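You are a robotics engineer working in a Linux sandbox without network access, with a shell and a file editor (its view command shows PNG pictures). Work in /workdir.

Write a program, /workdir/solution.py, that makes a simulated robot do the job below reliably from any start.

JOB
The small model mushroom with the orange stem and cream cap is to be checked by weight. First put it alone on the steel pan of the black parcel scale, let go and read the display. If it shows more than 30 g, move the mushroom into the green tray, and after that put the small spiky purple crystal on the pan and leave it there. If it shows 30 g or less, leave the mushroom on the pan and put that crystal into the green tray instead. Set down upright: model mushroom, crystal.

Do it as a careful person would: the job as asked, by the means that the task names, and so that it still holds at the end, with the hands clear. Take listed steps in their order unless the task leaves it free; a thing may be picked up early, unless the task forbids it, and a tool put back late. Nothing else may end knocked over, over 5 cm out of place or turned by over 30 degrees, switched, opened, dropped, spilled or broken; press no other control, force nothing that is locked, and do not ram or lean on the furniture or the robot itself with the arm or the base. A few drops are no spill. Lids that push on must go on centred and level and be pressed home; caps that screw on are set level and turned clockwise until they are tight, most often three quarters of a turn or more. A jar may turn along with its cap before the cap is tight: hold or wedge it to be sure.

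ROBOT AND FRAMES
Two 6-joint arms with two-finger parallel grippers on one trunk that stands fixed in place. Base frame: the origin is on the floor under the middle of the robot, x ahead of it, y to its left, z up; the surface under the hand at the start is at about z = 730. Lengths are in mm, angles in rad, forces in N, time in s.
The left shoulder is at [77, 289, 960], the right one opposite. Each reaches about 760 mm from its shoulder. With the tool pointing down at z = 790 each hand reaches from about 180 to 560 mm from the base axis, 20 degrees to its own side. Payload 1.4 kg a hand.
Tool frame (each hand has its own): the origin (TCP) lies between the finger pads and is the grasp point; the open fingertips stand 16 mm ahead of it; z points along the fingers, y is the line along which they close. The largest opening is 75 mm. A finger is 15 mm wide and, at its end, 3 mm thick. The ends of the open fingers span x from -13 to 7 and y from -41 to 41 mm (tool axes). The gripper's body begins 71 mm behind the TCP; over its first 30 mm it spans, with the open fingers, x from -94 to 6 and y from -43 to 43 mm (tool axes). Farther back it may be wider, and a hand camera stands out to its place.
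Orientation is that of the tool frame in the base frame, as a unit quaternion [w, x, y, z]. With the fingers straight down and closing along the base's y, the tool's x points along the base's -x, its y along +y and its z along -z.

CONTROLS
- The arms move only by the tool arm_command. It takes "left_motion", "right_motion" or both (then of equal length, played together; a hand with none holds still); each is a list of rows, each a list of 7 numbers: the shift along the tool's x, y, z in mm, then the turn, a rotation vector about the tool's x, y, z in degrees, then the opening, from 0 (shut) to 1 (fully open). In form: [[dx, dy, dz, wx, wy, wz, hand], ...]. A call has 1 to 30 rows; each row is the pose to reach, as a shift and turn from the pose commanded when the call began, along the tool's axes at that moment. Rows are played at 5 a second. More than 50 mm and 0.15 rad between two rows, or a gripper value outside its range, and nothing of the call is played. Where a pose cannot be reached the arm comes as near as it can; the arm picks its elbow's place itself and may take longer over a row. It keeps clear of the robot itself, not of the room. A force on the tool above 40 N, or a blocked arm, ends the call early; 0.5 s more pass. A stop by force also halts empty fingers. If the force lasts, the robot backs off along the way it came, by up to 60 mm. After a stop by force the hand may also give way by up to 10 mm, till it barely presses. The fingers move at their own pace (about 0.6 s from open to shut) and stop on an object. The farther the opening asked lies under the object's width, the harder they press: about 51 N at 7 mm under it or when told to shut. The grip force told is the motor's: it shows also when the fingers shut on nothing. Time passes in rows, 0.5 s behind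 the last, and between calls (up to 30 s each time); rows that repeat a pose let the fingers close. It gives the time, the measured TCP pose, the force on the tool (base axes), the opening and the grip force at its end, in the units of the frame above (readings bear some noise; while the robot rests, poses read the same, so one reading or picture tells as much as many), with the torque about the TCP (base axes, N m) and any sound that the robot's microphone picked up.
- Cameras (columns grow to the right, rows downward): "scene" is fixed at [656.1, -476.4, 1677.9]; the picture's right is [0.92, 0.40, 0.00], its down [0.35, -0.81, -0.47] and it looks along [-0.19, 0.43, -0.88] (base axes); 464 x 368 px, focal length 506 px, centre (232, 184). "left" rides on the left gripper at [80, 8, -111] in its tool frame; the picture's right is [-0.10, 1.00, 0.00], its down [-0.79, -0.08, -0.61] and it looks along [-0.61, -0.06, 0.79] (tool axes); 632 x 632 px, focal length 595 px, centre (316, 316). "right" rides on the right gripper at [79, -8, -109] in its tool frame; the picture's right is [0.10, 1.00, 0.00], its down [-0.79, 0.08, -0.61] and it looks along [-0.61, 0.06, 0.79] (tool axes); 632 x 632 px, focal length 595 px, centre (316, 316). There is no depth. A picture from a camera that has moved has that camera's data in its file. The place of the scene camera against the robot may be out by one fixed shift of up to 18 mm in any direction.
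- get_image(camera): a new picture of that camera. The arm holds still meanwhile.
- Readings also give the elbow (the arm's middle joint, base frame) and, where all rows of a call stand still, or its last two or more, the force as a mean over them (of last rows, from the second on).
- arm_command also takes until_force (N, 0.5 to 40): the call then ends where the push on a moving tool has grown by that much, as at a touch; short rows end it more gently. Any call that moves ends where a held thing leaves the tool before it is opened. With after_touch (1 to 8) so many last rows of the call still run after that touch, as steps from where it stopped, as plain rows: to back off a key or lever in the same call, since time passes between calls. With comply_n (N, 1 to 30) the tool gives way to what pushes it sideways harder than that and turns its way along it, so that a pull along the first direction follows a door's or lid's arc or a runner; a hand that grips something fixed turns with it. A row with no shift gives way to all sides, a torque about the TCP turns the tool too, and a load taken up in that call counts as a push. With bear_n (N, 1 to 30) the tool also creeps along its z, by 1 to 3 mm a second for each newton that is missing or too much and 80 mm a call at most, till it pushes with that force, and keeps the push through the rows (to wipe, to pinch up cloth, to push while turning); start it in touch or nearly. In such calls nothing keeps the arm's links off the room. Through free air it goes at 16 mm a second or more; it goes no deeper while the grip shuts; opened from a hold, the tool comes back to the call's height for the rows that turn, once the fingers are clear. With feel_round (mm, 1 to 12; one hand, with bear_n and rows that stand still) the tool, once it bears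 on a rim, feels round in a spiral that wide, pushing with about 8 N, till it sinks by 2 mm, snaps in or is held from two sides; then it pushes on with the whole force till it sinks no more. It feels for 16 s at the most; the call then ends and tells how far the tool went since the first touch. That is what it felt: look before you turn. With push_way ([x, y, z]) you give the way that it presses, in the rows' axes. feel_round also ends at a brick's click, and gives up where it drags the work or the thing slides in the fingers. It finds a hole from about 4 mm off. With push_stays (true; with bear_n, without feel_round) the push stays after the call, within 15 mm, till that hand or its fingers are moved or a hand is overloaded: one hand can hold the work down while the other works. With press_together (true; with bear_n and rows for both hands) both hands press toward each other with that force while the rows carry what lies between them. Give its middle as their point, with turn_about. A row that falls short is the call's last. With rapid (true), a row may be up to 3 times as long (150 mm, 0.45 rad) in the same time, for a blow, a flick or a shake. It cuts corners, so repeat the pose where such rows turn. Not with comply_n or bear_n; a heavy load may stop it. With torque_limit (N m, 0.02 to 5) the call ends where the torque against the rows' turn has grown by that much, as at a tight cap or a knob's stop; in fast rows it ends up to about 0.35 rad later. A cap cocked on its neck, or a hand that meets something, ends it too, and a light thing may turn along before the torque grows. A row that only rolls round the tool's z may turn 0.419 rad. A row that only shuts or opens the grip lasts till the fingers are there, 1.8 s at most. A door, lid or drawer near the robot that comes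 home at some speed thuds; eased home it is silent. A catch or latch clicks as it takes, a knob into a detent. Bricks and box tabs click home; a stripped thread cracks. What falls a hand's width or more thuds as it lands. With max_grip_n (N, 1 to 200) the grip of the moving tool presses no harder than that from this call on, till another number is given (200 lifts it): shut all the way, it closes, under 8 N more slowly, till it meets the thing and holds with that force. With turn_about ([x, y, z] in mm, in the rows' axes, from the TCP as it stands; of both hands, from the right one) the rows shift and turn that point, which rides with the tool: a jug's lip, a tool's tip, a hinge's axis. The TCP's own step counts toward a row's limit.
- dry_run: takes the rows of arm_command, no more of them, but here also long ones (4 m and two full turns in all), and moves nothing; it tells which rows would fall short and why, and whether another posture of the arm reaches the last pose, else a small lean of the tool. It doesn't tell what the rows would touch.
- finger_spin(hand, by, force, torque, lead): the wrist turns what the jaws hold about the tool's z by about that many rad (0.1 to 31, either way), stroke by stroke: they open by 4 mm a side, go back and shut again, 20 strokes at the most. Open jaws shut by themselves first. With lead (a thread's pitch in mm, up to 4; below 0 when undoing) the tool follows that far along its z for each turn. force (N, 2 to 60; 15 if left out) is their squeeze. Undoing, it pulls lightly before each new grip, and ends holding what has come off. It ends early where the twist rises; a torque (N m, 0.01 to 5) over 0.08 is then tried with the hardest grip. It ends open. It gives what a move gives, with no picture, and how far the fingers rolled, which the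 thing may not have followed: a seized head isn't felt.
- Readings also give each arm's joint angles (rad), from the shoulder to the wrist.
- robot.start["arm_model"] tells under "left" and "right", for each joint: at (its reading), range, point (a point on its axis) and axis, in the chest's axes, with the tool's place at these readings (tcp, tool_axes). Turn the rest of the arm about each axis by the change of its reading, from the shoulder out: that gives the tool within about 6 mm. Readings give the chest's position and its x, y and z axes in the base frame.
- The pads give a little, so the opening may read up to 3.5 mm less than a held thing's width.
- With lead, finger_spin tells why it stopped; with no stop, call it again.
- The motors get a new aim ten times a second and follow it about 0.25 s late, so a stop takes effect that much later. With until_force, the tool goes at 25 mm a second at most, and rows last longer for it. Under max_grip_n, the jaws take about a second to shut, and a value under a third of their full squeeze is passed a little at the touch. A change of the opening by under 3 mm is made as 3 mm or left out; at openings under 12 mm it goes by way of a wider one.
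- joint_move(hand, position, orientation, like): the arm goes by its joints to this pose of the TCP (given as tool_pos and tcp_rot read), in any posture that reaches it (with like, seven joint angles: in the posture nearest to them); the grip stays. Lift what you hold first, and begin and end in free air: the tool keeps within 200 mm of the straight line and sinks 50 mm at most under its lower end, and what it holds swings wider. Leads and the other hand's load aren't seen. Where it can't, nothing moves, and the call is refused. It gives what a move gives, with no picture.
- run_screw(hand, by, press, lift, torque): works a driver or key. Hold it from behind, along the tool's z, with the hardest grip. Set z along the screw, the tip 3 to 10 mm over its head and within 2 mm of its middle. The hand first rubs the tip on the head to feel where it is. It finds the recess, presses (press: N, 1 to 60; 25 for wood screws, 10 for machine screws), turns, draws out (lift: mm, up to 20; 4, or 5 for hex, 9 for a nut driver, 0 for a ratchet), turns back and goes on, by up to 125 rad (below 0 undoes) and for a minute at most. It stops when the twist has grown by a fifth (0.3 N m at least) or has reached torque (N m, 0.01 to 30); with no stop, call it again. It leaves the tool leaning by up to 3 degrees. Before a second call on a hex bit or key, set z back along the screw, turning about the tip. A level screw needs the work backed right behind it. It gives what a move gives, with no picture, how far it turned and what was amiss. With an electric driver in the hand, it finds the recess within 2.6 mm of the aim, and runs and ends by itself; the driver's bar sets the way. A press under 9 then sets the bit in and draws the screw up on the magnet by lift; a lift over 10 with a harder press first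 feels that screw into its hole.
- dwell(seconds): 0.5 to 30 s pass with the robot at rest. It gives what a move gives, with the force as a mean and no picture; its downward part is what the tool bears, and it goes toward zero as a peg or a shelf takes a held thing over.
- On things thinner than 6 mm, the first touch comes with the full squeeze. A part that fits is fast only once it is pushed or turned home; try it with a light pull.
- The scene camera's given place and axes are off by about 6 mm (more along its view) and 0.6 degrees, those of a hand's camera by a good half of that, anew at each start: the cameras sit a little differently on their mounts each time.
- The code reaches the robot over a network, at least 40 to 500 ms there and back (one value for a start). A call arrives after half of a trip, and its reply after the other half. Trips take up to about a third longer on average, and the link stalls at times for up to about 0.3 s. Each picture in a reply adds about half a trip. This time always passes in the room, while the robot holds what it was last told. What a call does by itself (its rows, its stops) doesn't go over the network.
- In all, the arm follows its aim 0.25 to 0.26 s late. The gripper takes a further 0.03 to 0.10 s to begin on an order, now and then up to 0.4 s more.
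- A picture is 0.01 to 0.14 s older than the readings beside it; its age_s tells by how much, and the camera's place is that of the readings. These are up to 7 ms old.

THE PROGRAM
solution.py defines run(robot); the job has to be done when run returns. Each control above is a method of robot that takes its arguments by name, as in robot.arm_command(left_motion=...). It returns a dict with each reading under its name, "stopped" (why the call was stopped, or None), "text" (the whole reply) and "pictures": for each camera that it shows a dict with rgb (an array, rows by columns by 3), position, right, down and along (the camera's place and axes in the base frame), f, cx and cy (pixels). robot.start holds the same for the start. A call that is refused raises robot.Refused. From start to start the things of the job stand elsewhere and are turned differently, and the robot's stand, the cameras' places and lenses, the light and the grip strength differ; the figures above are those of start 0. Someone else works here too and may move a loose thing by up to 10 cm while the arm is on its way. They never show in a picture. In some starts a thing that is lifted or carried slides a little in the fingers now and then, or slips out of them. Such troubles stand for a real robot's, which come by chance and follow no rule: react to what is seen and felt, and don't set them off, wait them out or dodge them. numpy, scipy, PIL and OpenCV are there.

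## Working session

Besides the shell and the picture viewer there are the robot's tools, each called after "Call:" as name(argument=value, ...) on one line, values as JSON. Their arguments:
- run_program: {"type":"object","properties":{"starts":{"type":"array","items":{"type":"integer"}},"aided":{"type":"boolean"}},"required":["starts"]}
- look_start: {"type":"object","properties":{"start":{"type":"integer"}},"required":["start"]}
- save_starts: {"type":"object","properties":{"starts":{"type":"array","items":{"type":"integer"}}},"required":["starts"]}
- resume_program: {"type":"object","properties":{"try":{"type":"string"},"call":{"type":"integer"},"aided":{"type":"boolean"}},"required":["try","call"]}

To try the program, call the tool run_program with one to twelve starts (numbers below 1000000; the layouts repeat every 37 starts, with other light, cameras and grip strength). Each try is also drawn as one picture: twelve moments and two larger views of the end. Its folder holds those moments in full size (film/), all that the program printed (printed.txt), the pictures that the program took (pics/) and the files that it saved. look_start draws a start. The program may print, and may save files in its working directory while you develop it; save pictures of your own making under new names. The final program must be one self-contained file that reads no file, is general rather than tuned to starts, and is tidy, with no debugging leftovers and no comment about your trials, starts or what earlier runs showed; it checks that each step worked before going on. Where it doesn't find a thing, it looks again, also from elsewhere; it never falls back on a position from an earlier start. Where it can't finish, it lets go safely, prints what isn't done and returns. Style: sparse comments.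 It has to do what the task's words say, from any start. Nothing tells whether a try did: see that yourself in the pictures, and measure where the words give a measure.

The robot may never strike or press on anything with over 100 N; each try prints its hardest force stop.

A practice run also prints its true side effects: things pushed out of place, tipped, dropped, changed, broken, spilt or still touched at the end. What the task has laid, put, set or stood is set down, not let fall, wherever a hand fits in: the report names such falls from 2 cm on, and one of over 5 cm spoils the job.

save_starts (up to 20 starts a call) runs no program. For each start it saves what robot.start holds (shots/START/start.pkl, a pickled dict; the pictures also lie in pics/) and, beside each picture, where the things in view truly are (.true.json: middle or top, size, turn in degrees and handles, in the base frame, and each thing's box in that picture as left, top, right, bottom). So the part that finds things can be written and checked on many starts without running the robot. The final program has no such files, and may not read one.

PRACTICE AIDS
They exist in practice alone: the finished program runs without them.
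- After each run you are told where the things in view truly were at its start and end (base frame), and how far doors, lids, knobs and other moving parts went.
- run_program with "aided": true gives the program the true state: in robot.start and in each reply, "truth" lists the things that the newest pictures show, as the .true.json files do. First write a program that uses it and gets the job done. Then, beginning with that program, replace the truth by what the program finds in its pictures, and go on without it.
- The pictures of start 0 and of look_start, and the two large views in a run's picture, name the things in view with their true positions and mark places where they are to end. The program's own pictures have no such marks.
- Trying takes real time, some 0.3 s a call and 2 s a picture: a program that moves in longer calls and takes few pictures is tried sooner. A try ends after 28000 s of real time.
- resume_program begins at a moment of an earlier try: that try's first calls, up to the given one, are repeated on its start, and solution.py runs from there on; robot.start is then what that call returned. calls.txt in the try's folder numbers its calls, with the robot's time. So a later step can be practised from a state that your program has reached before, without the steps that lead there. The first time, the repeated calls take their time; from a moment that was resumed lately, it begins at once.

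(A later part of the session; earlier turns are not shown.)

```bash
        """Updates the room from the scene camera, with the arms out of its way."""
        room = self.room
        for aside in ([0, 0, 0], [-90, 50, 0], [-40, 110, 40], [-20, -100, 0]):
            if any(aside):
                for arm in self.arms:
                    arm.follow([moved(arm.home, aside * np.sign(arm.home[:3]))], 36)
            view = self.scene()
            if room.scale is None or shifted(view, room.scale.to_room(SCALE_SHAPE), room.shapes(15)[2:]):
                room.scale = find_scale(view) or room.scale
            if room.tray is None or shifted(view, room.tray.to_room(TRAY_SHAPE), room.shapes(15)[2:], view.green):
                room.tray = find_tray(view) or room.tray
            if room.scale and room.tray:
                return view
        raise Trouble("the scale and the tray were not both found")

    def candidates(self, view, kind):
        """Upright poses for what may be the thing in the scene picture."""
        points = [view.on_plane(view.project(point), point[2] - TABLE + self.room.surface(point)) for point in spot(view, kind)]
        points = [point for point in points if min(norm((point - arm.chain.base)[:2]) for arm in self.arms) < 740]
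        if self.room.ring is not None:
            points = [point for point in points if self.room.ring.beyond(point, (2 * RING_RADIUS - 60, RING_WIDTH)) > 0]
        return [Pose(self.room.under(point), UP) for point in points]

    def calibrate(self, arm):
        """Finds how far the hand truly is from its readings, from the outlines of the scale and the tray."""
        room = self.room
        outlines = np.vstack([room.scale.to_room(SCALE_SHAPE), room.tray.to_room(TRAY_SHAPE[::3])])
        for _, view in self.looks([arm], outlines, 380, 0.85):
            fit = register(view, arm.state[:3], room.scale, room.tray)
            if fit is not None:
                arm.shift, arm.skew, room.tray = arm.shift + fit[0], fit[1] @ arm.skew, fit[2] or room.tray
                return arm.placed_view()
        raise Trouble(f"the {arm.side} camera did not find the scale")

    def prepare(self):
        room, (left, right) = self.room, self.arms
        for arm in self.arms:
            arm.follow([np.r_[arm.state[:2], OVERHEAD, arm.state[3], 0, 0.35], arm.home], 36)
        scene = self.survey()
        self.calibrate(right)
        for y, heading in ((-170, -0.5), (-480, 0.45)):
            right.travel(np.array([250, y, OVERHEAD + 20, heading, 0, 0.3]))
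            self.overviews.append(right.look())
        fingers = unhidden(np.moveaxis(np.indices(right.view.light.shape)[::-1], 0, -1)) < -120
        views = [(scene, ~morph(scene.table(), cv2.MORPH_DILATE, 10), 1)] + [(view, fingers, 0.5) for view in self.overviews]
        room.ring = find_ring(views, np.array([room.scale.x, right.chain.base[1], TABLE]))
        for kind in (MUSHROOM, CRYSTAL):
            room.poses.update({kind: pose for pose in self.candidates(scene, kind)[:1]})
        room.map_clutter([scene] + self.overviews)
        room.unknown_below = TABLE
        self.calibrate(right)
        self.calibrate(left)

    def measure(self, view, kind, expected, within):
        """Pose of the thing resting near the expected one, by its size and by the surface under it."""
        found = []
        slack = 0.08 if stands(expected) else 0.25
        for pose in sightings(view, kind, expected, within, slack, [UP, *lying_axes(kind, 12)]):
            axis = UP if stands(pose) else pose.axis
            sight = unit(pose.foot - view.position)
            distance = norm(pose.foot - view.position)
            depth_spread, height_spread = 0.02 * distance + distance ** 2 / (900 * kind.radius), 3 + 0.015 * distance
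            spread = np.hypot(sight[2] * depth_spread, height_spread)
            floating = (pose.foot - resting(kind, self.room.under(pose.foot), axis).foot)[2]
            point = grip_point(kind, pose) - sight * floating * sight[2] * (depth_spread / spread) ** 2
            if abs(floating) < 3.5 * spread:
                found.append((norm(point - grip_point(kind, expected)), Pose(point - kind.grip * axis, axis)))
        off, pose = min(found, key=lambda item: item[0], default=(np.inf, None))
        if off > within:
            return None
        self.room.poses[kind] = pose
        return pose

    def search(self, kind):
        """Looks for the thing with the scene camera, then round its last place with the hand cameras."""
        self.park()
        scene = self.survey()
        guesses = self.candidates(scene, kind)
        last = self.room.poses.get(kind, Pose(np.array([self.room.scale.x + 50, self.room.scale.y - 220, TABLE]), UP))
        guesses = sorted(guesses, key=lambda pose: norm(pose.foot - last.foot))[:2] + [last]
        guesses += [Pose(self.room.under(last.foot + 110 * way), UP) for way in level(np.arange(6) * np.pi / 3)]
        for guess in guesses:
            self.room.poses[kind] = guess
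            for _, view in self.looks(self.nearest_first(guess.foot)[:1], kind.envelope(guess, 20), 330, 0.72, each=2):
                if self.measure(view, kind, guess, 150) is not None:
                    self.room.map_clutter([scene] + self.overviews)
                    return
        self.room.poses[kind] = last
        raise Trouble(f"the {kind.name} was not found")

    # Handling things

    def aim_at(self, arm, kind, state, within):
        """The gripping state, moved to where the hand camera sees the thing now."""
        before = self.room.poses[kind]
        pose = self.measure(arm.look(), kind, before, 130)
        if pose is None or norm(grip_point(kind, pose) - state[:3]) > within or angle(pose.axis, before.axis) > 0.4:
            raise Trouble(f"the {kind.name} is not where it was")
        twist = 0 if stands(pose) else swing(before.axis, pose.axis)[2]
        return np.r_[grip_point(kind, pose), state[3] + twist, state[4:]]

    def check_hold(self, arm):
        """Measures the pose of the load in the tool's frame."""
        kind, held = arm.load
        if arm.width < kind.widths[0]:
            raise Trouble(f"the {kind.name} is not in the fingers")
        view = arm.look()
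        point, rot = arm.state[:3], frames(arm.state)
        expected = Pose(point + rot @ held.foot, rot @ held.axis)
        turned = [rot @ turn([0, pitch, 0]) @ held.axis for pitch in (-0.7, -0.35, 0.35, 0.7)]
        for pose in sightings(view, kind, expected, 30, 0.2, turned):
            if norm(grip_point(kind, pose) - point) < 30:
                arm.load = kind, Pose((pose.foot - point) @ rot, pose.axis @ rot)

    def pick(self, arm, kind, state):
        self.go(arm, stand_off(kind, state))
        arm.opening = kind.opening
        for _ in range(3):
            state = self.aim_at(arm, kind, state, 35)
            if norm((stand_off(kind, state) - arm.state)[:3]) < 5 and abs(arm.width - kind.opening) < 4:
                break
            arm.follow([stand_off(kind, state)], 14)
            arm.settle(stand_off(kind, state), 3)
        arm.follow([moved(state, 6 * UP)], 14)
        for _ in range(4):
            state = self.aim_at(arm, kind, state, 15)
            if norm((state - arm.state)[:3]) < 3:
                break
            arm.settle(state, 2)
        if norm((state - arm.state)[:3]) > 7:
            raise Trouble(f"the fingers did not get round the {kind.name}")
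        pose, rot = self.room.poses[kind], frames(arm.state)
        arm.load = kind, Pose((pose.foot - arm.state[:3]) @ rot, pose.axis @ rot)
        arm.grip(0)
        if not kind.widths[0] < arm.width < kind.widths[1]:
            arm.load = None
            arm.grip(kind.opening)
            raise Trouble(f"the fingers did not close on the {kind.name}")
        lifted = moved(arm.state, (CARRY - self.room.surface(pose.foot)) * UP)
        arm.follow([lifted], 12)
        arm.settle(lifted, 4)
        self.check_hold(arm)

    def setting_state(self, arm, state, target):
        """A state near this one that puts the load, as it now sits in the fingers, into the target pose."""
        held = arm.load[1]
        correction = swing(frames(state) @ held.axis, target.axis)
        options = list(product((0, -0.2, 0.2, -0.4, 0.4) if stands(target) else (0,), (1, 0.8, 0.6, 0.3, 0)))
        rots = [turn(twist * UP) @ turn(share * correction) @ frames(state) for twist, share in options]
        states = np.array([state_of(target.foot - rot @ held.foot, rot) for rot in rots])
        flaws = [(twist / 0.2) ** 2 + ((1 - share) * norm(correction) / 0.04) ** 2 for twist, share in options]
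        return states[np.argmin(arm.cost(states) + flaws)]

    def place(self, arm, state, target, watch=False):
        room, kind = self.room, arm.load[0]
        rise = (CARRY - room.surface(target.foot)) * UP
        state = self.setting_state(arm, state, target)
        arm.travel(moved(state, rise))
        for _ in range(3):
            self.check_hold(arm)
            state = self.setting_state(arm, state, target)
            if span(arm.state, moved(state, rise)) < 7:
                break
            arm.settle(moved(state, rise), 3)
        if watch:
            view, load = self.scene(), [kind.envelope(Pose(target.foot + rise, UP), 18)] + room.shapes(15)[2:]
            if (shifted(view, room.tray.to_room(TRAY_SHAPE), load, view.green)
                    or shifted(view, room.scale.to_room(SCALE_SHAPE), load)):
                raise Trouble("the tray or the scale is not where it was")
        arm.follow([moved(state, 9 * UP)], 8)
        self.check_hold(arm)
        arm.touch_down(state[2] - 22)
        held, rot = arm.load[1], frames(arm.state)
        room.poses[kind] = Pose(arm.state[:3] + rot @ held.foot, target.axis)
        self.release(arm, kind)

    def release(self, arm, kind):
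        arm.load = None
        arm.grip(min(arm.width + 9, OPEN))
        arm.grip(kind.opening)
        arm.follow([stand_off(kind, arm.state)], 14)
        arm.opening = OPEN

    def back_off(self, arm, kind, move, origin):
        """After trouble: puts back what is still held and takes the hand up."""
        if arm.load is not None and arm.width > kind.widths[0]:
            self.place(arm, move.pick, resting(kind, self.room.under(origin.foot), origin.axis))
        arm.load = None
        if arm.state[2] < CARRY + kind.height:
            arm.follow([stand_off(kind, arm.state)], 14)
        arm.grip(OPEN)

    def bring(self, kind, goal, spots):
        """Moves the thing until a hand camera has seen it stand at the goal."""
        room, lost = self.room, kind not in self.room.poses
        for _ in range(10):
            try:
                if lost:
                    self.search(kind)
                origin, lost = room.poses[kind], True
                if not (stands(origin) and room.holds(goal, origin)):
                    move = plan(self.arms, room, kind, spots())
                    try:
                        self.pick(move.arm, kind, move.pick)
                        self.place(move.arm, move.drop, move.target, watch=True)
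                    except Trouble:
                        self.back_off(move.arm, kind, move, room.poses[kind])
                        raise
                    if self.measure(move.arm.look(), kind, room.poses[kind], 60) is None:
                        raise Trouble(f"the {kind.name} is not where it was set down")
                lost = False
                if stands(room.poses[kind]) and room.holds(goal, room.poses[kind]):
                    return
            except Trouble as trouble:
                print(f"Trying again: {trouble}.")
                self.let_go()
        raise Trouble(f"the {kind.name} could not be brought to the {goal}")

    def let_go(self):
        """Sets down whatever a hand still holds, right where it is."""
        for arm in self.arms:
            if arm.load is not None:
                kind = arm.load[0]
                try:
                    if arm.width > kind.widths[0]:
                        arm.touch_down(TABLE)
                finally:
                    self.release(arm, kind)

    def read_display(self):
        scale = self.room.scale
        window = scale.to_room(slab((44, 84), 8, PAN) + [DISPLAY_MIDDLE, 0, 0])
        readings = []
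        for _, view in self.looks(self.arms, window, 270, 1.08):
            face = display_face(view, scale)
            grams = None if face is None else read_face(face)
            if grams is not None:
                if any(abs(grams - other) <= 1 and (grams > LIMIT_G) == (other > LIMIT_G) for other in readings):
                    return grams
                readings.append(grams)
        raise Trouble("the display could not be read")

    def work(self):
        room = self.room
        self.prepare()
        self.bring(MUSHROOM, "pan", lambda: room.spots("pan"))
        grams = self.read_display()
        print(f"The display shows {grams} g.")
        if grams == 0:
            raise Trouble("the scale does not bear the mushroom")
        goals = {MUSHROOM: "tray", CRYSTAL: "pan"} if grams > LIMIT_G else {MUSHROOM: "pan", CRYSTAL: "tray"}
        self.to_do = [f"standing the {kind.name} on the {goal}" for kind, goal in goals.items()]
        for kind, goal in goals.items():
            self.bring(kind, goal, lambda: room.spots(goal))
            self.to_do.pop(0)
        self.park()


def run(robot):
    job = Job(robot)
    try:
        job.work()
        print("Done.")
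    except Trouble as trouble:
        print(f"Stopped because {trouble}. Not done: {'; '.join(job.to_do)}.")
E
python3 - <<'E'
p='/workdir/src/1_base.py'; s=open(p).read()
s=s.replace('LIMIT_G = 30\n','TRUNK_FRONT, TRUNK_TOP = 130, 920\nLIMIT_G = 30\nGRIP_N = 25\nREGRIP_COST = 6\n').replace('PAN_MIDDLE = 18\n','PAN_SIZE = (140, 146)\nPAN_MIDDLE = 18\n')
open(p,'w').write(s)
p='/workdir/src/2_view.py'; s=open(p).read()
s=s.replace('''def spot(view''','''def shifted(view, shape, others, colour=None):
    """Whether table shows where the shape should be, or its colour shows well outside it."""
    inside = view.covered([shape])
    bare = view.wood & morph(inside, cv2.MORPH_ERODE, 3) & ~view.covered(others)
    stray = 0 if colour is None else np.sum(colour & morph(inside, cv2.MORPH_DILATE, 30) & ~morph(inside, cv2.MORPH_DILATE, 4))
    return bare.sum() + stray > 0.06 * inside.sum()


def spot(view''')
open(p,'w').write(s)
E
cat > dev/dbg.py <<'E'
# ---- development wrapper
import pickle, time, traceback
np.set_printoptions(precision=1, suppress=True, linewidth=200)
_F = None; _T = {}; _S = dict(t=0, n=0, pic=0)
def log(*a):
    print('%5.1f #%d' % (_S['t'], _S['n']), *a, file=_F, flush=True)
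def st(s): return np.r_[s[:3], np.degrees(s[3:])]
def ps(p): return None if p is None else (p.foot, np.degrees(p.axis[:2]))
def tru(k):
    t = _T.get('model ' + k.name); return t and (t['centre'], t['tilt'])
class _Spy:
    def __init__(s, r): s.r = r; s.start = r.start; s.Refused = r.Refused; s.note(r.start)
    def note(s, r):
        _S['t'] = r.get('time_s', _S['t'])
        for t in (r.get('truth') or [])[::-1]: _T[t['name']] = t
        return r
    def arm_command(s, **k):
        _S['n'] += 1; r = s.note(s.r.arm_command(**k))
        if r['stopped']: log('STOPPED', r['stopped'])
        if 'hear' in r['text'] or 'sound' in r['text']: log('SOUND', [l for l in r['text'].splitlines() if 'hear' in l or 'sound' in l])
        return r
    def get_image(s, **k):
        _S['n'] += 1; return s.note(s.r.get_image(**k))
def _wrap(owner, name, fmt):
    f = owner[name] if isinstance(owner, dict) else getattr(owner, name)
    def g(*a, **k):
        try: r = f(*a, **k)
        except Trouble as e:
            log(name, 'TROUBLE', e); raise
        log(name, *fmt(r, *a, **k)); return r
    if isinstance(owner, dict): owner[name] = g
    else: setattr(owner, name, g)
G = globals()
_wrap(Arm, 'follow', lambda r, a, w, p: (a.side[0], 'to', st(w[-1]), 'err', st(a.state - w[-1]), 'lead', a.aim[0] - a.point, 'w', a.width))
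_wrap(Arm, 'route', lambda r, a, g: (st(r[0]), st(r[1]), 'cost', a.cost(np.linspace(np.array([a.state, r[0], r[1]]), np.array(r), 16)).max(0)))
_wrap(Arm, 'nudge', lambda r, a, d: (round(d, 1), a.state[:3]))
_wrap(Arm, 'grip', lambda r, a, o: (o, a.width, a.state[:3]))
_wrap(Job, 'survey', lambda r, j: (np.array(j.room.scale), np.array(j.room.tray), [(_T[n]['centre'], _T[n]['yaw']) for n in ('parcel scale', 'finished parts tray') if n in _T]))
_wrap(Job, 'calibrate', lambda r, j, a: (a.side, a.shift, np.degrees(Rotation.from_matrix(a.skew).as_rotvec()), np.array(j.room.tray), 'eye', np.median(a.eye_errors, axis=0) if a.eye_errors else None, len(a.eye_errors)))
_wrap(Job, 'measure', lambda r, j, v, k, e, w: (k.name, ps(r), 'exp', e.foot, 'true', tru(k)))
_wrap(Job, 'check_hold', lambda r, j, a: ('grip in tool', grip_point(*a.load), 'axis', np.degrees(frames(a.state) @ a.load[1].axis)[:2], 'foot', a.state[:3] + frames(a.state) @ a.load[1].foot, 'true', tru(a.load[0])))
_wrap(Job, 'candidates', lambda r, j, v, k: (k.name, [p.foot for p in r]))
for _n in ('pick', 'place', 'search', 'bring'): _wrap(Job, _n, lambda *a, **k: ('ok',))
_wrap(G, 'find_ring', lambda r, *a: (r and np.array(r) * [1, 1, 57.3],))
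_wrap(G, 'read_face', lambda r, f: (r,))
_wrap(G, 'display_face', lambda r, *a: (r is not None,))
_wrap(G, 'cheapest_move', lambda r, *a: (round(r[0], 1), r[1] and (r[1].arm.side, st(r[1].pick), st(r[1].drop))))
_run = run; _Job = Job.__init__
def _init(s, r): _Job(s, r); _S['job'] = s
Job.__init__ = _init
def run(robot):
    global _F
    _F = open('log.txt', 'w'); t0 = time.process_time()
    try: _run(_Spy(robot))
    except Exception: traceback.print_exc(file=_F); print(traceback.format_exc()[-600:])
    room = _S['job'].room
    if room.layers:
        im = np.full(room.GRID.shape, 255, np.uint8)
        for (d, top), c in zip(room.layers, (120, 0)): im[d == 0] = c
        for sh in room.shapes(0) + ([room.ring.to_room(RING_SHAPE)] if room.ring else []):
            p = ((sh - room.GRID[0, 0])[:, 1::-1] / 4); cv2.polylines(im, [np.int32(p[hull(p)])], True, (0, 0, 255))
        cv2.imwrite('map.png', im[::-1, ::-1])
    log('cpu', time.process_time() - t0); _F.close()
E
python3 dev/build.py dbg && python3 - <<'E'
import sys,pickle; sys.path.insert(0,'/workdir/dev')
from main import *
import scipy; print(scipy.__version__,np.__version__)
class R: start=pickle.load(open('/workdir/shots/0/start.pkl','rb'))
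j=Job(R)
for a in j.arms:
    s=np.array([450,a.chain.base[1]*.5,800,.4,.1,.5]); q=a.joints(s); print(q,state_of(*a.chain.pose(q))-s,a.chain.low,a.chain.high,a.joints(a.home),a.home,a.eye_errors,a.chain.tool)
E
```

```text
1.16.1 2.3.5
[-0.46864841  0.95949665  1.54219279  0.71694262  0.43631843 -0.78262948] [ 0.00000000e+00  2.84217094e-14  0.00000000e+00 -5.55111512e-17
 -1.38777878e-16  2.22044605e-16] [-3.01963608 -0.48875914 -0.20545264 -1.29543198 -1.53585986 -2.05956225] [2.58287392 3.10662086 2.81396736 1.77634802 1.53592014 2.05941775] [ 7.49746411e-01  1.65364961e+00  1.54367667e+00  1.33076928e+00
  8.69549650e-05 -2.38214187e-04] [2.72189772e+02 4.97875240e+02 1.01000000e+03 7.50000000e-01
 0.00000000e+00 3.50000000e-01] [] [4.39251699e+01 6.95463065e-02 1.66269743e+02]
[ 0.31933344  1.06646666  1.75336724  0.38940131  0.12629432 -0.02319456] [ 0.00000000e+00 -2.84217094e-14  0.00000000e+00  0.00000000e+00
  8.32667268e-17  1.11022302e-16] [-2.58312791 -0.48867302 -0.20499961 -1.29584409 -1.53587939 -2.05950648] [3.01938209 3.10670698 2.81442039 1.77593591 1.53590061 2.05947352] [-7.49840444e-01  1.65333964e+00  1.54392025e+00  1.33021572e+00
 -5.47113619e-05  1.49882442e-04] [ 2.72189772e+02 -4.97475240e+02  1.01000000e+03 -7.50000000e-01
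  0.00000000e+00  3.50000000e-01] [array([ 4.41495661, -1.19954941, -5.82940572])] [ 4.40088549e+01 -4.37703311e-02  1.66273134e+02]
```

Call:
run_program(starts=[0,6,12], aided=true)

```text
start 0: the program ran to its end; ended at 180 s after 108 calls; force stops 0; side effects: none; picture: runs/008_start0/film.png
truly, at the start (base frame, mm): model mushroom middle [561.0, -276.0, 761.0], turned -101.0 degrees; parcel scale pan top [468.0, 40.0, 748.0], turned -90.0 degrees; finished parts tray middle [679.0, 85.0, 740.0], turned 4.0 degrees; model crystal middle [602.0, -152.0, 751.0], turned 125.0 degrees; parcel scale tare button middle [364.0, -15.0, 749.0], slid to -0.0 (shut 0.0, open 2.0); ring diorama middle [450.0, -415.0, 829.0], turned -142.0 degrees; parcel scale middle [450.0, 40.0, 739.0], turned -90.0 degrees; model cat middle [369.0, -318.0, 750.0], turned -126.0 degrees; model penguin middle [385.0, -200.0, 747.0], turned -144.0 degrees; model turtle middle [386.0, -258.0, 738.0], turned -121.0 degrees; model frog middle [450.0, -210.0, 745.0], turned -142.0 degrees
truly, at the end (base frame, mm): model mushroom middle [700.0, 83.0, 765.0], turned 10.0 degrees; parcel scale pan top [468.0, 40.0, 748.0], turned -90.0 degrees; finished parts tray middle [679.0, 85.0, 740.0], turned 4.0 degrees; model crystal middle [478.0, 44.0, 769.0], turned -171.0 degrees; ring diorama middle [450.0, -415.0, 829.0], turned -142.0 degrees; model cat middle [369.0, -318.0, 750.0], turned -126.0 degrees; model turtle middle [386.0, -258.0, 738.0], turned -121.0 degrees; model penguin middle [385.0, -200.0, 747.0], turned -144.0 degrees; model frog middle [450.0, -210.0, 745.0], turned -142.0 degrees
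truly, parts that move: parcel scale tare button slides from 0 (shut) to 2 (open) mm: -0 at the start, -0 to -0 on the way, -0 at the end; first jointed lizard sixth link turns from -30 (shut) to 30 (open) degrees: -14 at the start, -14 to -14 on the way, -14 at the end; first jointed lizard fifth link turns from -30 (shut) to 30 (open) degrees: -22 at the start, -22 to -22 on the way, -22 at the end; first jointed lizard fourth link turns from -30 (shut) to 30 (open) degrees: -16 at the start, -16 to -16 on the way, -16 at the end; first jointed lizard third link turns from -30 (shut) to 30 (open) degrees: 8 at the start, 8 to 8 on the way, 8 at the end; first jointed lizard second link turns from -30 (shut) to 30 (open) degrees: 18 at the start, 18 to 18 on the way, 18 at the end; second jointed lizard sixth link turns from -30 (shut) to 30 (open) degrees: -14 at the start, -14 to -14 on the way, -14 at the end; first jointed lizard first link turns from -30 (shut) to 30 (open) degrees: 14 at the start, 14 to 14 on the way, 14 at the end
The display shows 55 g.
Done.

start 6: the program ran to its end; ended at 177 s after 111 calls; force stops 0; side effects: none; picture: runs/008_start6/film.png
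truly, at the start (base frame, mm): model mushroom middle [566.0, -159.0, 761.0], turned 62.0 degrees; parcel scale pan top [468.0, 140.0, 748.0], turned -90.0 degrees; finished parts tray middle [702.0, 152.0, 740.0], turned 68.0 degrees; model crystal middle [446.0, -36.0, 751.0], turned -18.0 degrees; ring diorama middle [450.0, -315.0, 829.0], turned -142.0 degrees; parcel scale tare button middle [364.0, 85.0, 749.0], slid to -0.0 (shut 0.0, open 2.0); parcel scale middle [450.0, 140.0, 739.0], turned -90.0 degrees; model cat middle [370.0, -218.0, 750.0], turned -126.0 degrees; model penguin middle [385.0, -100.0, 747.0], turned -144.0 degrees; model frog middle [450.0, -110.0, 745.0], turned -142.0 degrees; model turtle middle [386.0, -158.0, 738.0], turned -121.0 degrees
truly, at the end (base frame, mm): model mushroom middle [721.0, 149.0, 765.0], turned 135.0 degrees; parcel scale pan top [468.0, 140.0, 748.0], turned -90.0 degrees; finished parts tray middle [703.0, 152.0, 740.0], turned 68.0 degrees; model crystal middle [468.0, 139.0, 769.0], turned 1.0 degrees; ring diorama middle [450.0, -315.0, 829.0], turned -142.0 degrees; model cat middle [370.0, -218.0, 750.0], turned -126.0 degrees; model turtle middle [386.0, -158.0, 738.0], turned -121.0 degrees
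truly, parts that move: parcel scale tare button slides from 0 (shut) to 2 (open) mm: -0 at the start, -0 to -0 on the way, -0 at the end; first jointed lizard sixth link turns from -30 (shut) to 30 (open) degrees: -14 at the start, -14 to -14 on the way, -14 at the end; first jointed lizard fifth link turns from -30 (shut) to 30 (open) degrees: -22 at the start, -22 to -22 on the way, -22 at the end; first jointed lizard fourth link turns from -30 (shut) to 30 (open) degrees: -16 at the start, -16 to -16 on the way, -16 at the end; first jointed lizard third link turns from -30 (shut) to 30 (open) degrees: 8 at the start, 8 to 8 on the way, 8 at the end; second jointed lizard sixth link turns from -30 (shut) to 30 (open) degrees: -14 at the start, -14 to -14 on the way, -14 at the end; first jointed lizard second link turns from -30 (shut) to 30 (open) degrees: 18 at the start, 18 to 18 on the way, 18 at the end; second jointed lizard fifth link turns from -30 (shut) to 30 (open) degrees: -22 at the start, -22 to -22 on the way, -22 at the end
The display shows 55 g.
Trying again: the mushroom is not where it was.
Done.

start 12: the program ran to its end; ended at 161 s after 111 calls; force stops 0; side effects: none; picture: runs/008_start12/film.png
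truly, at the start (base frame, mm): model mushroom middle [453.0, -237.0, 761.0], turned -15.0 degrees; parcel scale pan top [418.0, 90.0, 748.0], turned -90.0 degrees; finished parts tray middle [647.0, 122.0, 740.0], turned -166.0 degrees; model crystal middle [428.0, -61.0, 751.0], turned -142.0 degrees; ring diorama middle [400.0, -365.0, 829.0], turned -142.0 degrees; parcel scale middle [400.0, 90.0, 739.0], turned -90.0 degrees; parcel scale tare button middle [314.0, 35.0, 749.0], slid to -0.0 (shut 0.0, open 2.0); model cat middle [320.0, -268.0, 750.0], turned -126.0 degrees; model turtle middle [336.0, -208.0, 738.0], turned -121.0 degrees; model penguin middle [335.0, -150.0, 747.0], turned -144.0 degrees; model frog middle [400.0, -160.0, 745.0], turned -142.0 degrees; first jointed lizard sixth link middle [560.0, -248.0, 735.0], turned to -14.0 degrees (shut -30.0, open 30.0); second jointed lizard sixth link middle [595.0, -280.0, 735.0], turned to -14.0 degrees (shut -30.0, open 30.0); second jointed lizard fifth link middle [622.0, -279.0, 735.0], turned to -22.0 degrees (shut -30.0, open 30.0); first jointed lizard fifth link middle [588.0, -236.0, 736.0], turned to -22.0 degrees (shut -30.0, open 30.0); ring diorama middle [720.0, -380.0, 829.0], turned -145.0 degrees
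truly, at the end (base frame, mm): model mushroom middle [656.0, 122.0, 765.0], turned 110.0 degrees; parcel scale pan top [418.0, 90.0, 748.0], turned -90.0 degrees; finished parts tray middle [647.0, 122.0, 740.0], turned -165.0 degrees; model crystal middle [431.0, 83.0, 769.0], turned -123.0 degrees; ring diorama middle [400.0, -365.0, 829.0], turned -142.0 degrees; model cat middle [320.0, -268.0, 750.0], turned -126.0 degrees; model turtle middle [336.0, -208.0, 738.0], turned -121.0 degrees; model penguin middle [335.0, -150.0, 747.0], turned -144.0 degrees; model frog middle [400.0, -160.0, 745.0], turned -142.0 degrees
truly, parts that move: parcel scale tare button slides from 0 (shut) to 2 (open) mm: -0 at the start, -0 to -0 on the way, -0 at the end; first jointed lizard sixth link turns from -30 (shut) to 30 (open) degrees: -14 at the start, -14 to -14 on the way, -14 at the end; second jointed lizard sixth link turns from -30 (shut) to 30 (open) degrees: -14 at the start, -14 to -14 on the way, -14 at the end; second jointed lizard fifth link turns from -30 (shut) to 30 (open) degrees: -22 at the start, -22 to -22 on the way, -22 at the end; first jointed lizard fifth link turns from -30 (shut) to 30 (open) degrees: -22 at the start, -22 to -22 on the way, -22 at the end; first jointed lizard fourth link turns from -30 (shut) to 30 (open) degrees: -16 at the start, -16 to -16 on the way, -16 at the end; first jointed lizard third link turns from -30 (shut) to 30 (open) degrees: 8 at the start, 8 to 8 on the way, 8 at the end; first jointed lizard second link turns from -30 (shut) to 30 (open) degrees: 18 at the start, 18 to 18 on the way, 18 at the end
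The display shows 55 g.
Done.
```

```bash
cd /workdir && sed 's/array//g; s/np.float64//g; s/  */ /g' runs/008_start6/log.txt | grep -v route | cut -c1-190
```

```text
 3.3 #1 follow l to [ 272.3 497.7 1010. 43. 0. 20.1] err [-0.2 -0.7 -2.8 0.1 -0.2 -0.3] lead [2.2 2.7 2.4] w 74.9
 5.9 #2 follow r to [ 272.3 -497.7 1010. -43. 0. 20.1] err [ 1.5 0.3 0.7 -0.1 -0. 0.3] lead [-3. -0.7 -0. ] w 74.9
 5.9 #3 survey [467.4 121.9 0. ] [722.4 137.4 1.2] [([450.0, 140.0, 739.0], -90.0), ([702.0, 152.0, 740.0], 68.0)]
 10.2 #4 follow r to [ 282.7 -16.1 1036.6 22.9 0. 17.2] err [-1. -2. -0.7 -0.1 0.1 -0.4] lead [ 1.3 2.9 -0.7] w 74.9
 10.2 #5 calibrate right [ 10.7 -24.4 4.1] [1.2 1.8 1.1] [724.5 137.2 1.2] eye [ 2.8 2.3 -4.3] 2
 13.4 #6 follow r to [ 250. -170. 1030. -28.6 0. 17.2] err [-0.2 -0.6 -0.9 -0. 0.2 0.2] lead [0.3 0.2 4.6] w 74.9
 16.7 #8 follow r to [ 250. -480. 1030. 25.8 0. 17.2] err [-0.6 0.6 -3.2 0. 0.1 -0.3] lead [ 1.5 -1.2 2.9] w 74.9
 16.7 #9 find_ring [ 463.4 -333.8 37.7]
 16.7 #9 candidates mushroom [([ 583.3, -180. , 730. ])]
 16.7 #9 candidates crystal [([464.9, -56.3, 730. ])]
 21.7 #10 follow r to [ 283.4 -16. 1036.6 22.8 0. 17.2] err [-1.7 -0.2 -0.1 -0.1 -0.1 -0.4] lead [ 2. 1.2 -1.4] w 74.9
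 21.7 #11 calibrate right [ 10.8 -25.1 3.8] [1. 2. 1.] [724.2 137. 1.2] eye [ 2.8 2.3 -4.3] 4
 26.6 #12 follow r to [ 272.3 -497.7 1010. -43. 0. 20.1] err [-1.4 -0.3 -1.5 -0.1 -0.2 -0.4] lead [ 3.5 -1.5 1.4] w 74.9
 29.8 #13 follow l to [ 249.6 157.6 1034.7 -1.5 0. 17.2] err [-0.3 -1. -1.1 -0.2 0. -0.3] lead [1.2 0.5 0.8] w 74.9
 29.8 #14 calibrate left [ 14.5 -15.4 4.4] [-0.5 -1.2 1.4] [724.5 135.3 1.2] eye None 0
 29.8 #14 cheapest_move 6.6 ('right', ([ 583.3, -180. , 775. , -24.6, 0. , 35. ]), ([485.4, 122. , 793. , 44.8, 0. , 35. ]))
 34.3 #15 follow l to [ 272.3 497.7 1010. 43. 0. 20.1] err [-1.5 -0.6 -1.4 0.1 0.1 -0.4] lead [2.5 3.5 1. ] w 74.9
 38.1 #16 follow r to [ 523.5 -152.6 821. -24.6 0. 35. ] err [-1.5 2.9 0.9 -0.1 0.1 -0.1] lead [ 1.5 -2.3 -3.3] w 74.9
 38.1 #17 measure mushroom (([ 579. , -181.5, 734.8]), ([0., 0.])) exp [ 583.3 -180. 730. ] true ([566.0, -159.0, 761.0], 0)
 40.5 #18 follow r to [ 519.1 -154.2 825.8 -24.6 0. 35. ] err [ 0.1 1.1 -5.6 -0.2 -0.3 -0.3] lead [ 0.2 -2.5 7.3] w 74.9
 41.5 #19 follow r to [ 519.1 -154.2 825.8 -24.6 0. 35. ] err [ 0.1 -0.6 3.1 0.3 0.2 0.3] lead [ 0. -1.9 3.9] w 74.9
 42.4 #20 follow r to [ 519.1 -154.2 825.8 -24.6 0. 35. ] err [ 0.3 0.2 1.2 -0.1 0. 0.1] lead [ 0.1 -1.6 -4.8] w 74.9
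 42.4 #21 measure mushroom (([ 579.3, -184.3, 734.8]), ([0., 0.])) exp [ 579. -181.5 734.8] true ([566.0, -159.0, 761.0], 0)
 46.4 #22 follow r to [ 579.3 -184.3 785.8 -24.6 0. 35. ] err [-2.7 -1.6 -1.3 -0.1 -0.3 -0.1] lead [ 3.7 0.4 -2.4] w 74.9
 46.4 #23 measure mushroom (([ 580.1, -183.3, 734.8]), ([0., 0.])) exp [ 579.3 -184.3 734.8] true ([566.0, -159.0, 761.0], 0)
 49.1 #24 follow r to [ 580.1 -183.3 779.8 -24.6 0. 35. ] err [ 2.2 1.3 0.7 0.2 0.2 -0.1] lead [ 0.5 2.5 -3.5] w 74.9
 50.1 #25 follow r to [ 580.1 -183.3 779.8 -24.6 0. 35. ] err [-2.5 0.4 -3.2 0.3 -0.3 -0.5] lead [2.4 1.4 6.6] w 74.9
 51.0 #26 follow r to [ 580.1 -183.3 779.8 -24.6 0. 35. ] err [-0.8 -0.8 -2.2 -0.3 -0.1 -0.1] lead [ 6.4 0.9 11.4] w 74.9
 52.0 #27 follow r to [ 580.1 -183.3 779.8 -24.6 0. 35. ] err [-0.4 -0.3 -0.4 0. 0. -0.2] lead [ 6.4 2.5 11.4] w 74.9
 52.0 #28 measure mushroom (([ 581. , -182.6, 735.2]), ([0., 0.])) exp [ 580.1 -183.3 734.8] true ([566.0, -159.0, 761.0], 0)
 55.9 #29 grip 0 48.6 [ 580.8 -182.8 781. ]
 57.4 #30 follow r to [ 580.8 -182.8 823. -24.5 0.2 35. ] err [-2.9 -1.2 -4.7 0.1 -0.6 -0.8] lead [ 5.2 1.6 13. ] w 48.6
 58.4 #31 follow r to [ 580.8 -182.8 823. -24.5 0.2 35. ] err [-0.2 0.6 0.2 -0.1 -0. -0.4] lead [ 5.3 1.8 12.9] w 48.6
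 58.4 #32 check_hold grip in tool [ 1.8 -0.3 -2. ] axis [4.9 0.6] foot [ 574. -181.7 778.8] true ([565.0, -159.0, 802.0], 0)
 58.4 #32 pick ok
 64.4 #33 follow r to [487. 124.1 816.6 44.9 2.8 39. ] err [-1. -3.6 -2.1 -0.2 -0.1 -0.6] lead [-1. 4.4 -1.8] w 48.6
 64.4 #34 check_hold grip in tool [ 1.4 -0.1 -1.2] axis [0.5 1.1] foot [483.2 119. 769.7] true ([474.0, 137.0, 792.0], 3)
 66.4 #36 follow r to [486.6 123.4 801.9 44.9 3.2 39.5] err [-0.9 -1.6 -0.1 -0.1 0.1 -0.4] lead [ -3. -3.2 -13.5] w 48.6
 66.4 #37 check_hold grip in tool [ 1.3 -0.2 -1.2] axis [1.4 1.4] foot [483.4 119.1 756.9] true ([473.0, 138.0, 779.0], 2)
 67.9 #38 nudge -3 [487.1 122.7 801.8]
 68.8 #39 nudge -3 [488.3 123.3 801.6]
 69.7 #40 nudge -3 [489.2 124.4 801.7]
 70.7 #41 nudge 9.0 [489.3 124.4 802.3]
 72.0 #42 grip 57.6 57.4 [487. 122.7 800.2]
 74.4 #43 grip 75 74.5 [487.7 123.4 801.2]
 76.5 #44 follow r to [431.1 67.2 847.2 44.8 3.1 40. ] err [-0.9 -2.1 -2. -0.1 0.1 -0.9] lead [-0.2 1.7 5.1] w 74.5
 76.5 #44 place ok
 76.5 #45 measure mushroom (([490.9, 126.5, 754.4]), ([0., 0.])) exp [487.7 122.7 757.4] true ([478.0, 143.0, 779.0], 0)
 76.5 #45 bring ok
 81.8 #46 follow r to [ 272.3 -497.7 1010. -43. 0. 20.1] err [ 0.4 0. -1.9 0.2 -0.3 -0.5] lead [ 0.1 -0.6 1.5] w 74.5
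 85.2 #47 follow l to [345.5 144.2 881. -29.1 0. 8.6] err [-1.7 0.2 1. -0.1 -0. 0.2] lead [ 3.3 -2.6 -2.3] w 74.9
 85.2 #48 display_face True
 85.2 #48 read_face 55
 87.7 #49 follow l to [339.7 179.4 861.4 -46.2 0. -17.2] err [ 0.3 0.5 -1.3 0.1 0.1 -0.1] lead [ 0.9 -0.6 -0.5] w 74.9
 87.7 #50 display_face True
 87.7 #50 read_face 55
 87.7 #50 cheapest_move 7.6 ('left', ([490.9, 126.5, 799.4, -21.9, 0. , 50. ]), ([724.5, 135.3, 779. , -13.9, 0. , 50. ]))
 91.7 #51 follow l to [411.1 158.7 845.4 -21.9 0. 50. ] err [-0.8 -0.7 0.1 -0.5 0. -0.1] lead [0.1 0.8 1.6] w 74.9
 91.7 #52 measure mushroom (([425.2, 110.9, 756.1]), ([0., 0.])) exp [490.9 126.5 754.4] true ([419.0, 119.0, 779.0], 0)
 91.7 #52 pick TROUBLE the mushroom is not where it was
 95.5 #53 grip 75.0 74.9 [410.2 157.9 845.4]
 98.9 #54 follow l to [ 272.3 497.7 1010. 43. 0. 20.1] err [-0.5 -2. -1.4 -0.1 0.1 -0. ] lead [-0.1 3.7 0.8] w 74.9
 98.9 #55 survey [467.4 121.9 0. ] [724.5 135.3 1.2] [([450.0, 140.0, 739.0], -90.0), ([702.0, 152.0, 740.0], 68.0)]
 98.9 #55 candidates mushroom [([435.2, 102.7, 748. ])]
102.7 #56 follow l to [315.9 176.1 910.8 -27.7 0. 17.2] err [-0.1 -1.3 -0.2 -0. -0.2 -0.2] lead [ 2. -0.9 -0.2] w 74.9
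102.7 #57 measure mushroom (([435.1, 99.1, 750.8]), ([0., 0.])) exp [435.2 102.7 748. ] true ([419.0, 119.0, 779.0], 0)
102.7 #57 search ok
102.7 #57 cheapest_move 7.6 ('left', ([435.1, 99.1, 795.8, -28.2, 0. , 50. ]), ([724.5, 135.3, 779. , -13.9, 0. , 50. ]))
106.5 #58 follow l to [359.2 139.7 841.8 -28.2 0. 50. ] err [ 0.4 0.5 0.4 0.1 -0.1 -0.1] lead [-3.8 -0.8 -4.5] w 74.9
106.5 #59 measure mushroom (([433.7, 100.6, 750.1]), ([0., 0.])) exp [435.1 99.1 750.8] true ([419.0, 119.0, 779.0], 0)
110.8 #60 follow l to [433.7 100.6 801.1 -28.2 0. 50. ] err [-0.9 0.8 -0.9 -0.2 0. -0.5] lead [ 2.5 -2.5 -0.2] w 74.9
110.8 #61 measure mushroom (([433.6, 100.3, 749.6]), ([0., 0.])) exp [433.7 100.6 750.1] true ([419.0, 119.0, 779.0], 0)
114.1 #62 follow l to [433.6 100.3 794.6 -28.2 0. 50. ] err [ 1.7 -1.7 1.3 0. -0. 0.6] lead [-3.1 1. -4.3] w 74.9
115.0 #63 follow l to [433.6 100.3 794.6 -28.2 0. 50. ] err [ 0. 0.5 0. -0.1 0.1 0.2] lead [-1.3 0.5 0.6] w 74.9
115.0 #64 measure mushroom (([433.2, 101.9, 750. ]), ([0., 0.])) exp [433.6 100.3 749.6] true ([419.0, 119.0, 779.0], 0)
120.2 #65 grip 0 47.1 [431.8 101.6 793. ]
121.5 #66 follow l to [431.8 101.6 817. -28.1 -0. 49.7] err [-2.3 1. -4.2 -0.1 -0. -0.8] lead [ 4.3 -2. 8. ] w 47.1
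122.4 #67 follow l to [431.8 101.6 817. -28.1 -0. 49.7] err [-0.1 0. 0.3 0.1 -0.1 -0.1] lead [ 5.3 -1.6 8.3] w 47.1
122.4 #68 check_hold grip in tool [-2. -3.6 -0.8] axis [ 2.5 -1.8] foot [428.7 99.9 774. ] true ([416.0, 116.0, 802.0], 0)
122.4 #68 pick ok
128.0 #69 follow l to [725.1 138.7 814.9 -13.9 -0.3 52. ] err [-3.7 0.5 -3. -0. -0.1 -0.5] lead [ 3.3 0.7 -1.1] w 46.7
128.0 #70 check_hold grip in tool [-1.5 -3.4 -1.8] axis [ 0.3 -1.3] foot [719.8 137.5 769.1] true ([706.0, 152.0, 796.0], 2)
130.9 #72 follow l to [725.9 138.4 785.6 -13.9 -1.4 52.2] err [ 2.4 -0.4 1. -0.2 0.6 0.3] lead [ 4.7 -0.3 1.3] w 46.7
130.9 #73 check_hold grip in tool [-1.6 -3.4 -1.7] axis [-0.6 -0.5] foot [727.4 135.1 743.9] true ([712.0, 150.0, 770.0], 3)
132.8 #74 nudge -3 [730.7 137.7 787.3]
133.8 #75 nudge -3 [730. 138.1 782.7]
134.7 #76 nudge -3 [730.8 137.8 782. ]
135.6 #77 nudge -3 [732. 137.7 781.9]
136.6 #78 nudge -3 [734.4 137. 781.5]
137.5 #79 nudge 7.8 [734.3 136.7 782.5]
139.0 #80 grip 55.7 55.9 [733.4 137.2 780.5]
140.5 #81 grip 75 74.9 [733.3 137.1 780.4]
142.7 #82 follow l to [649.7 157.8 826.4 -13.9 -1.3 54. ] err [-3.9 0.7 -5. 0.1 -0.2 -1.2] lead [2.4 0.4 6.7] w 74.9
142.7 #82 place ok
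142.7 #83 measure mushroom (([738.5, 132.9, 739.1]), ([0., 0.])) exp [734.8 133.2 739.9] true ([721.0, 149.0, 765.0], 0)
142.7 #83 bring ok
142.7 #83 cheapest_move 6.0 ('left', ([464.9, -56.3, 752. , -41.3, 0. , 30. ]), ([485.4, 122. , 770. , -22.7, 0. , 30. ]))
146.7 #84 follow l to [443.3 -37.2 802. -41.3 0. 30. ] err [-1.7 1.2 -1.3 -0.1 0.2 -0. ] lead [ 0.7 -1.1 -1.6] w 74.9
146.7 #85 measure crystal (([462.5, -52.6, 729.8]), ([0., 0.])) exp [464.9 -56.3 730. ] true ([446.0, -36.0, 751.0], 0)
148.1 #86 follow l to [440.9 -33.5 801.8 -41.3 0. 30. ] err [-2. 1.4 -5.6 0.1 -0.3 -0.4] lead [ 1.6 -1.1 7. ] w 62.7
149.0 #87 follow l to [440.9 -33.5 801.8 -41.3 0. 30. ] err [-0.8 1.5 -1.3 0.1 -0.1 -0.2] lead [ 4.1 -2.9 9.4] w 54.7
149.0 #88 measure crystal (([463.8, -52.1, 730.1]), ([0., 0.])) exp [462.5 -52.6 729.8] true ([446.0, -36.0, 751.0], 0)
151.0 #89 follow l to [463.8 -52.1 758.1 -41.3 0. 30. ] err [ 1.2 0.3 0.7 -0.2 -0.1 0.1] lead [ 0.8 -2. -2.6] w 54.7
151.0 #90 measure crystal (([462.8, -51.6, 729.9]), ([0., 0.])) exp [463.8 -52.1 730.1] true ([446.0, -36.0, 751.0], 0)
152.5 #91 follow l to [462.8 -51.6 751.9 -41.3 0. 30. ] err [ 1.6 0.4 -0.1 0.1 -0. 0.3] lead [-4.4 1.4 -6.3] w 54.7
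152.5 #92 measure crystal (([462.5, -51.2, 729.8]), ([0., 0.])) exp [462.8 -51.6 729.9] true ([446.0, -36.0, 751.0], 0)
155.7 #93 grip 0 28.1 [464.6 -51.1 751.9]
157.2 #94 follow l to [464.6 -51.1 793.9 -41.3 0. 30.3] err [-2.5 0.6 -6.5 0. -0.1 -0.5] lead [ 3.2 -3.5 11.8] w 28.1
158.2 #95 follow l to [464.6 -51.1 793.9 -41.3 0. 30.3] err [ 0.2 0.8 0.6 0. 0.2 -0.2] lead [ 4.4 -2.3 11.2] w 28.1
158.2 #96 check_hold grip in tool [ 0.6 -2.6 -1. ] axis [-5.3 -2.5] foot [464.2 -50.5 773. ] true ([445.0, -36.0, 793.0], 2)
158.2 #96 pick ok
161.5 #97 follow l to [487.3 123.9 793.2 -22.6 -5.1 27.7] err [-0.7 0.2 -3. 0.2 -0.1 -0.2] lead [1.2 0.1 6.7] w 28.1
161.5 #98 check_hold grip in tool [ 1.2 -2.4 -2.5] axis [-0.1 0.2] foot [483.5 123.2 769.7] true ([468.0, 139.0, 789.0], 4)
163.4 #100 follow l to [488.3 123.3 777.1 -22.6 -4.9 27.2] err [-3.5 1. -4.4 -0.2 -0. -0.9] lead [ 3.1 -0.6 -0.9] w 28.1
163.4 #101 check_hold grip in tool [ 1.4 -2.3 -2.8] axis [ 0.8 -0.5] foot [481.6 123.8 752.8] true ([467.0, 140.0, 773.0], 5)
164.9 #102 nudge -3 [486.2 124. 770.6]
165.8 #103 nudge -3 [486.9 123.9 769.9]
166.7 #104 nudge -3 [487.1 124.2 769.6]
167.7 #105 nudge -3 [487.2 123.8 769.4]
168.6 #106 nudge 7.8 [487.4 124.3 770.1]
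169.9 #107 grip 37.1 37.2 [487.4 123.9 770. ]
171.4 #108 grip 54 54.3 [487.1 123. 770.5]
173.2 #109 follow l to [463.8 132.7 820.5 -22.6 -5.1 26.8] err [ 0.3 -0.5 -1.6 0.1 0.1 -0.3] lead [-1.9 1.1 3.1] w 54.3
173.2 #109 place ok
173.2 #110 measure crystal (([484.8, 122.3, 748.5]), ([0., 0.])) exp [484. 123.4 750.1] true ([468.0, 139.0, 769.0], 0)
173.2 #110 bring ok
177.4 #111 follow l to [ 272.3 497.7 1010. 43. 0. 20.1] err [ 0.7 -1. -0.8 0.2 0. -0.4] lead [-0.2 1.7 0.2] w 74.9
177.4 #111 cpu 27.429820621
```

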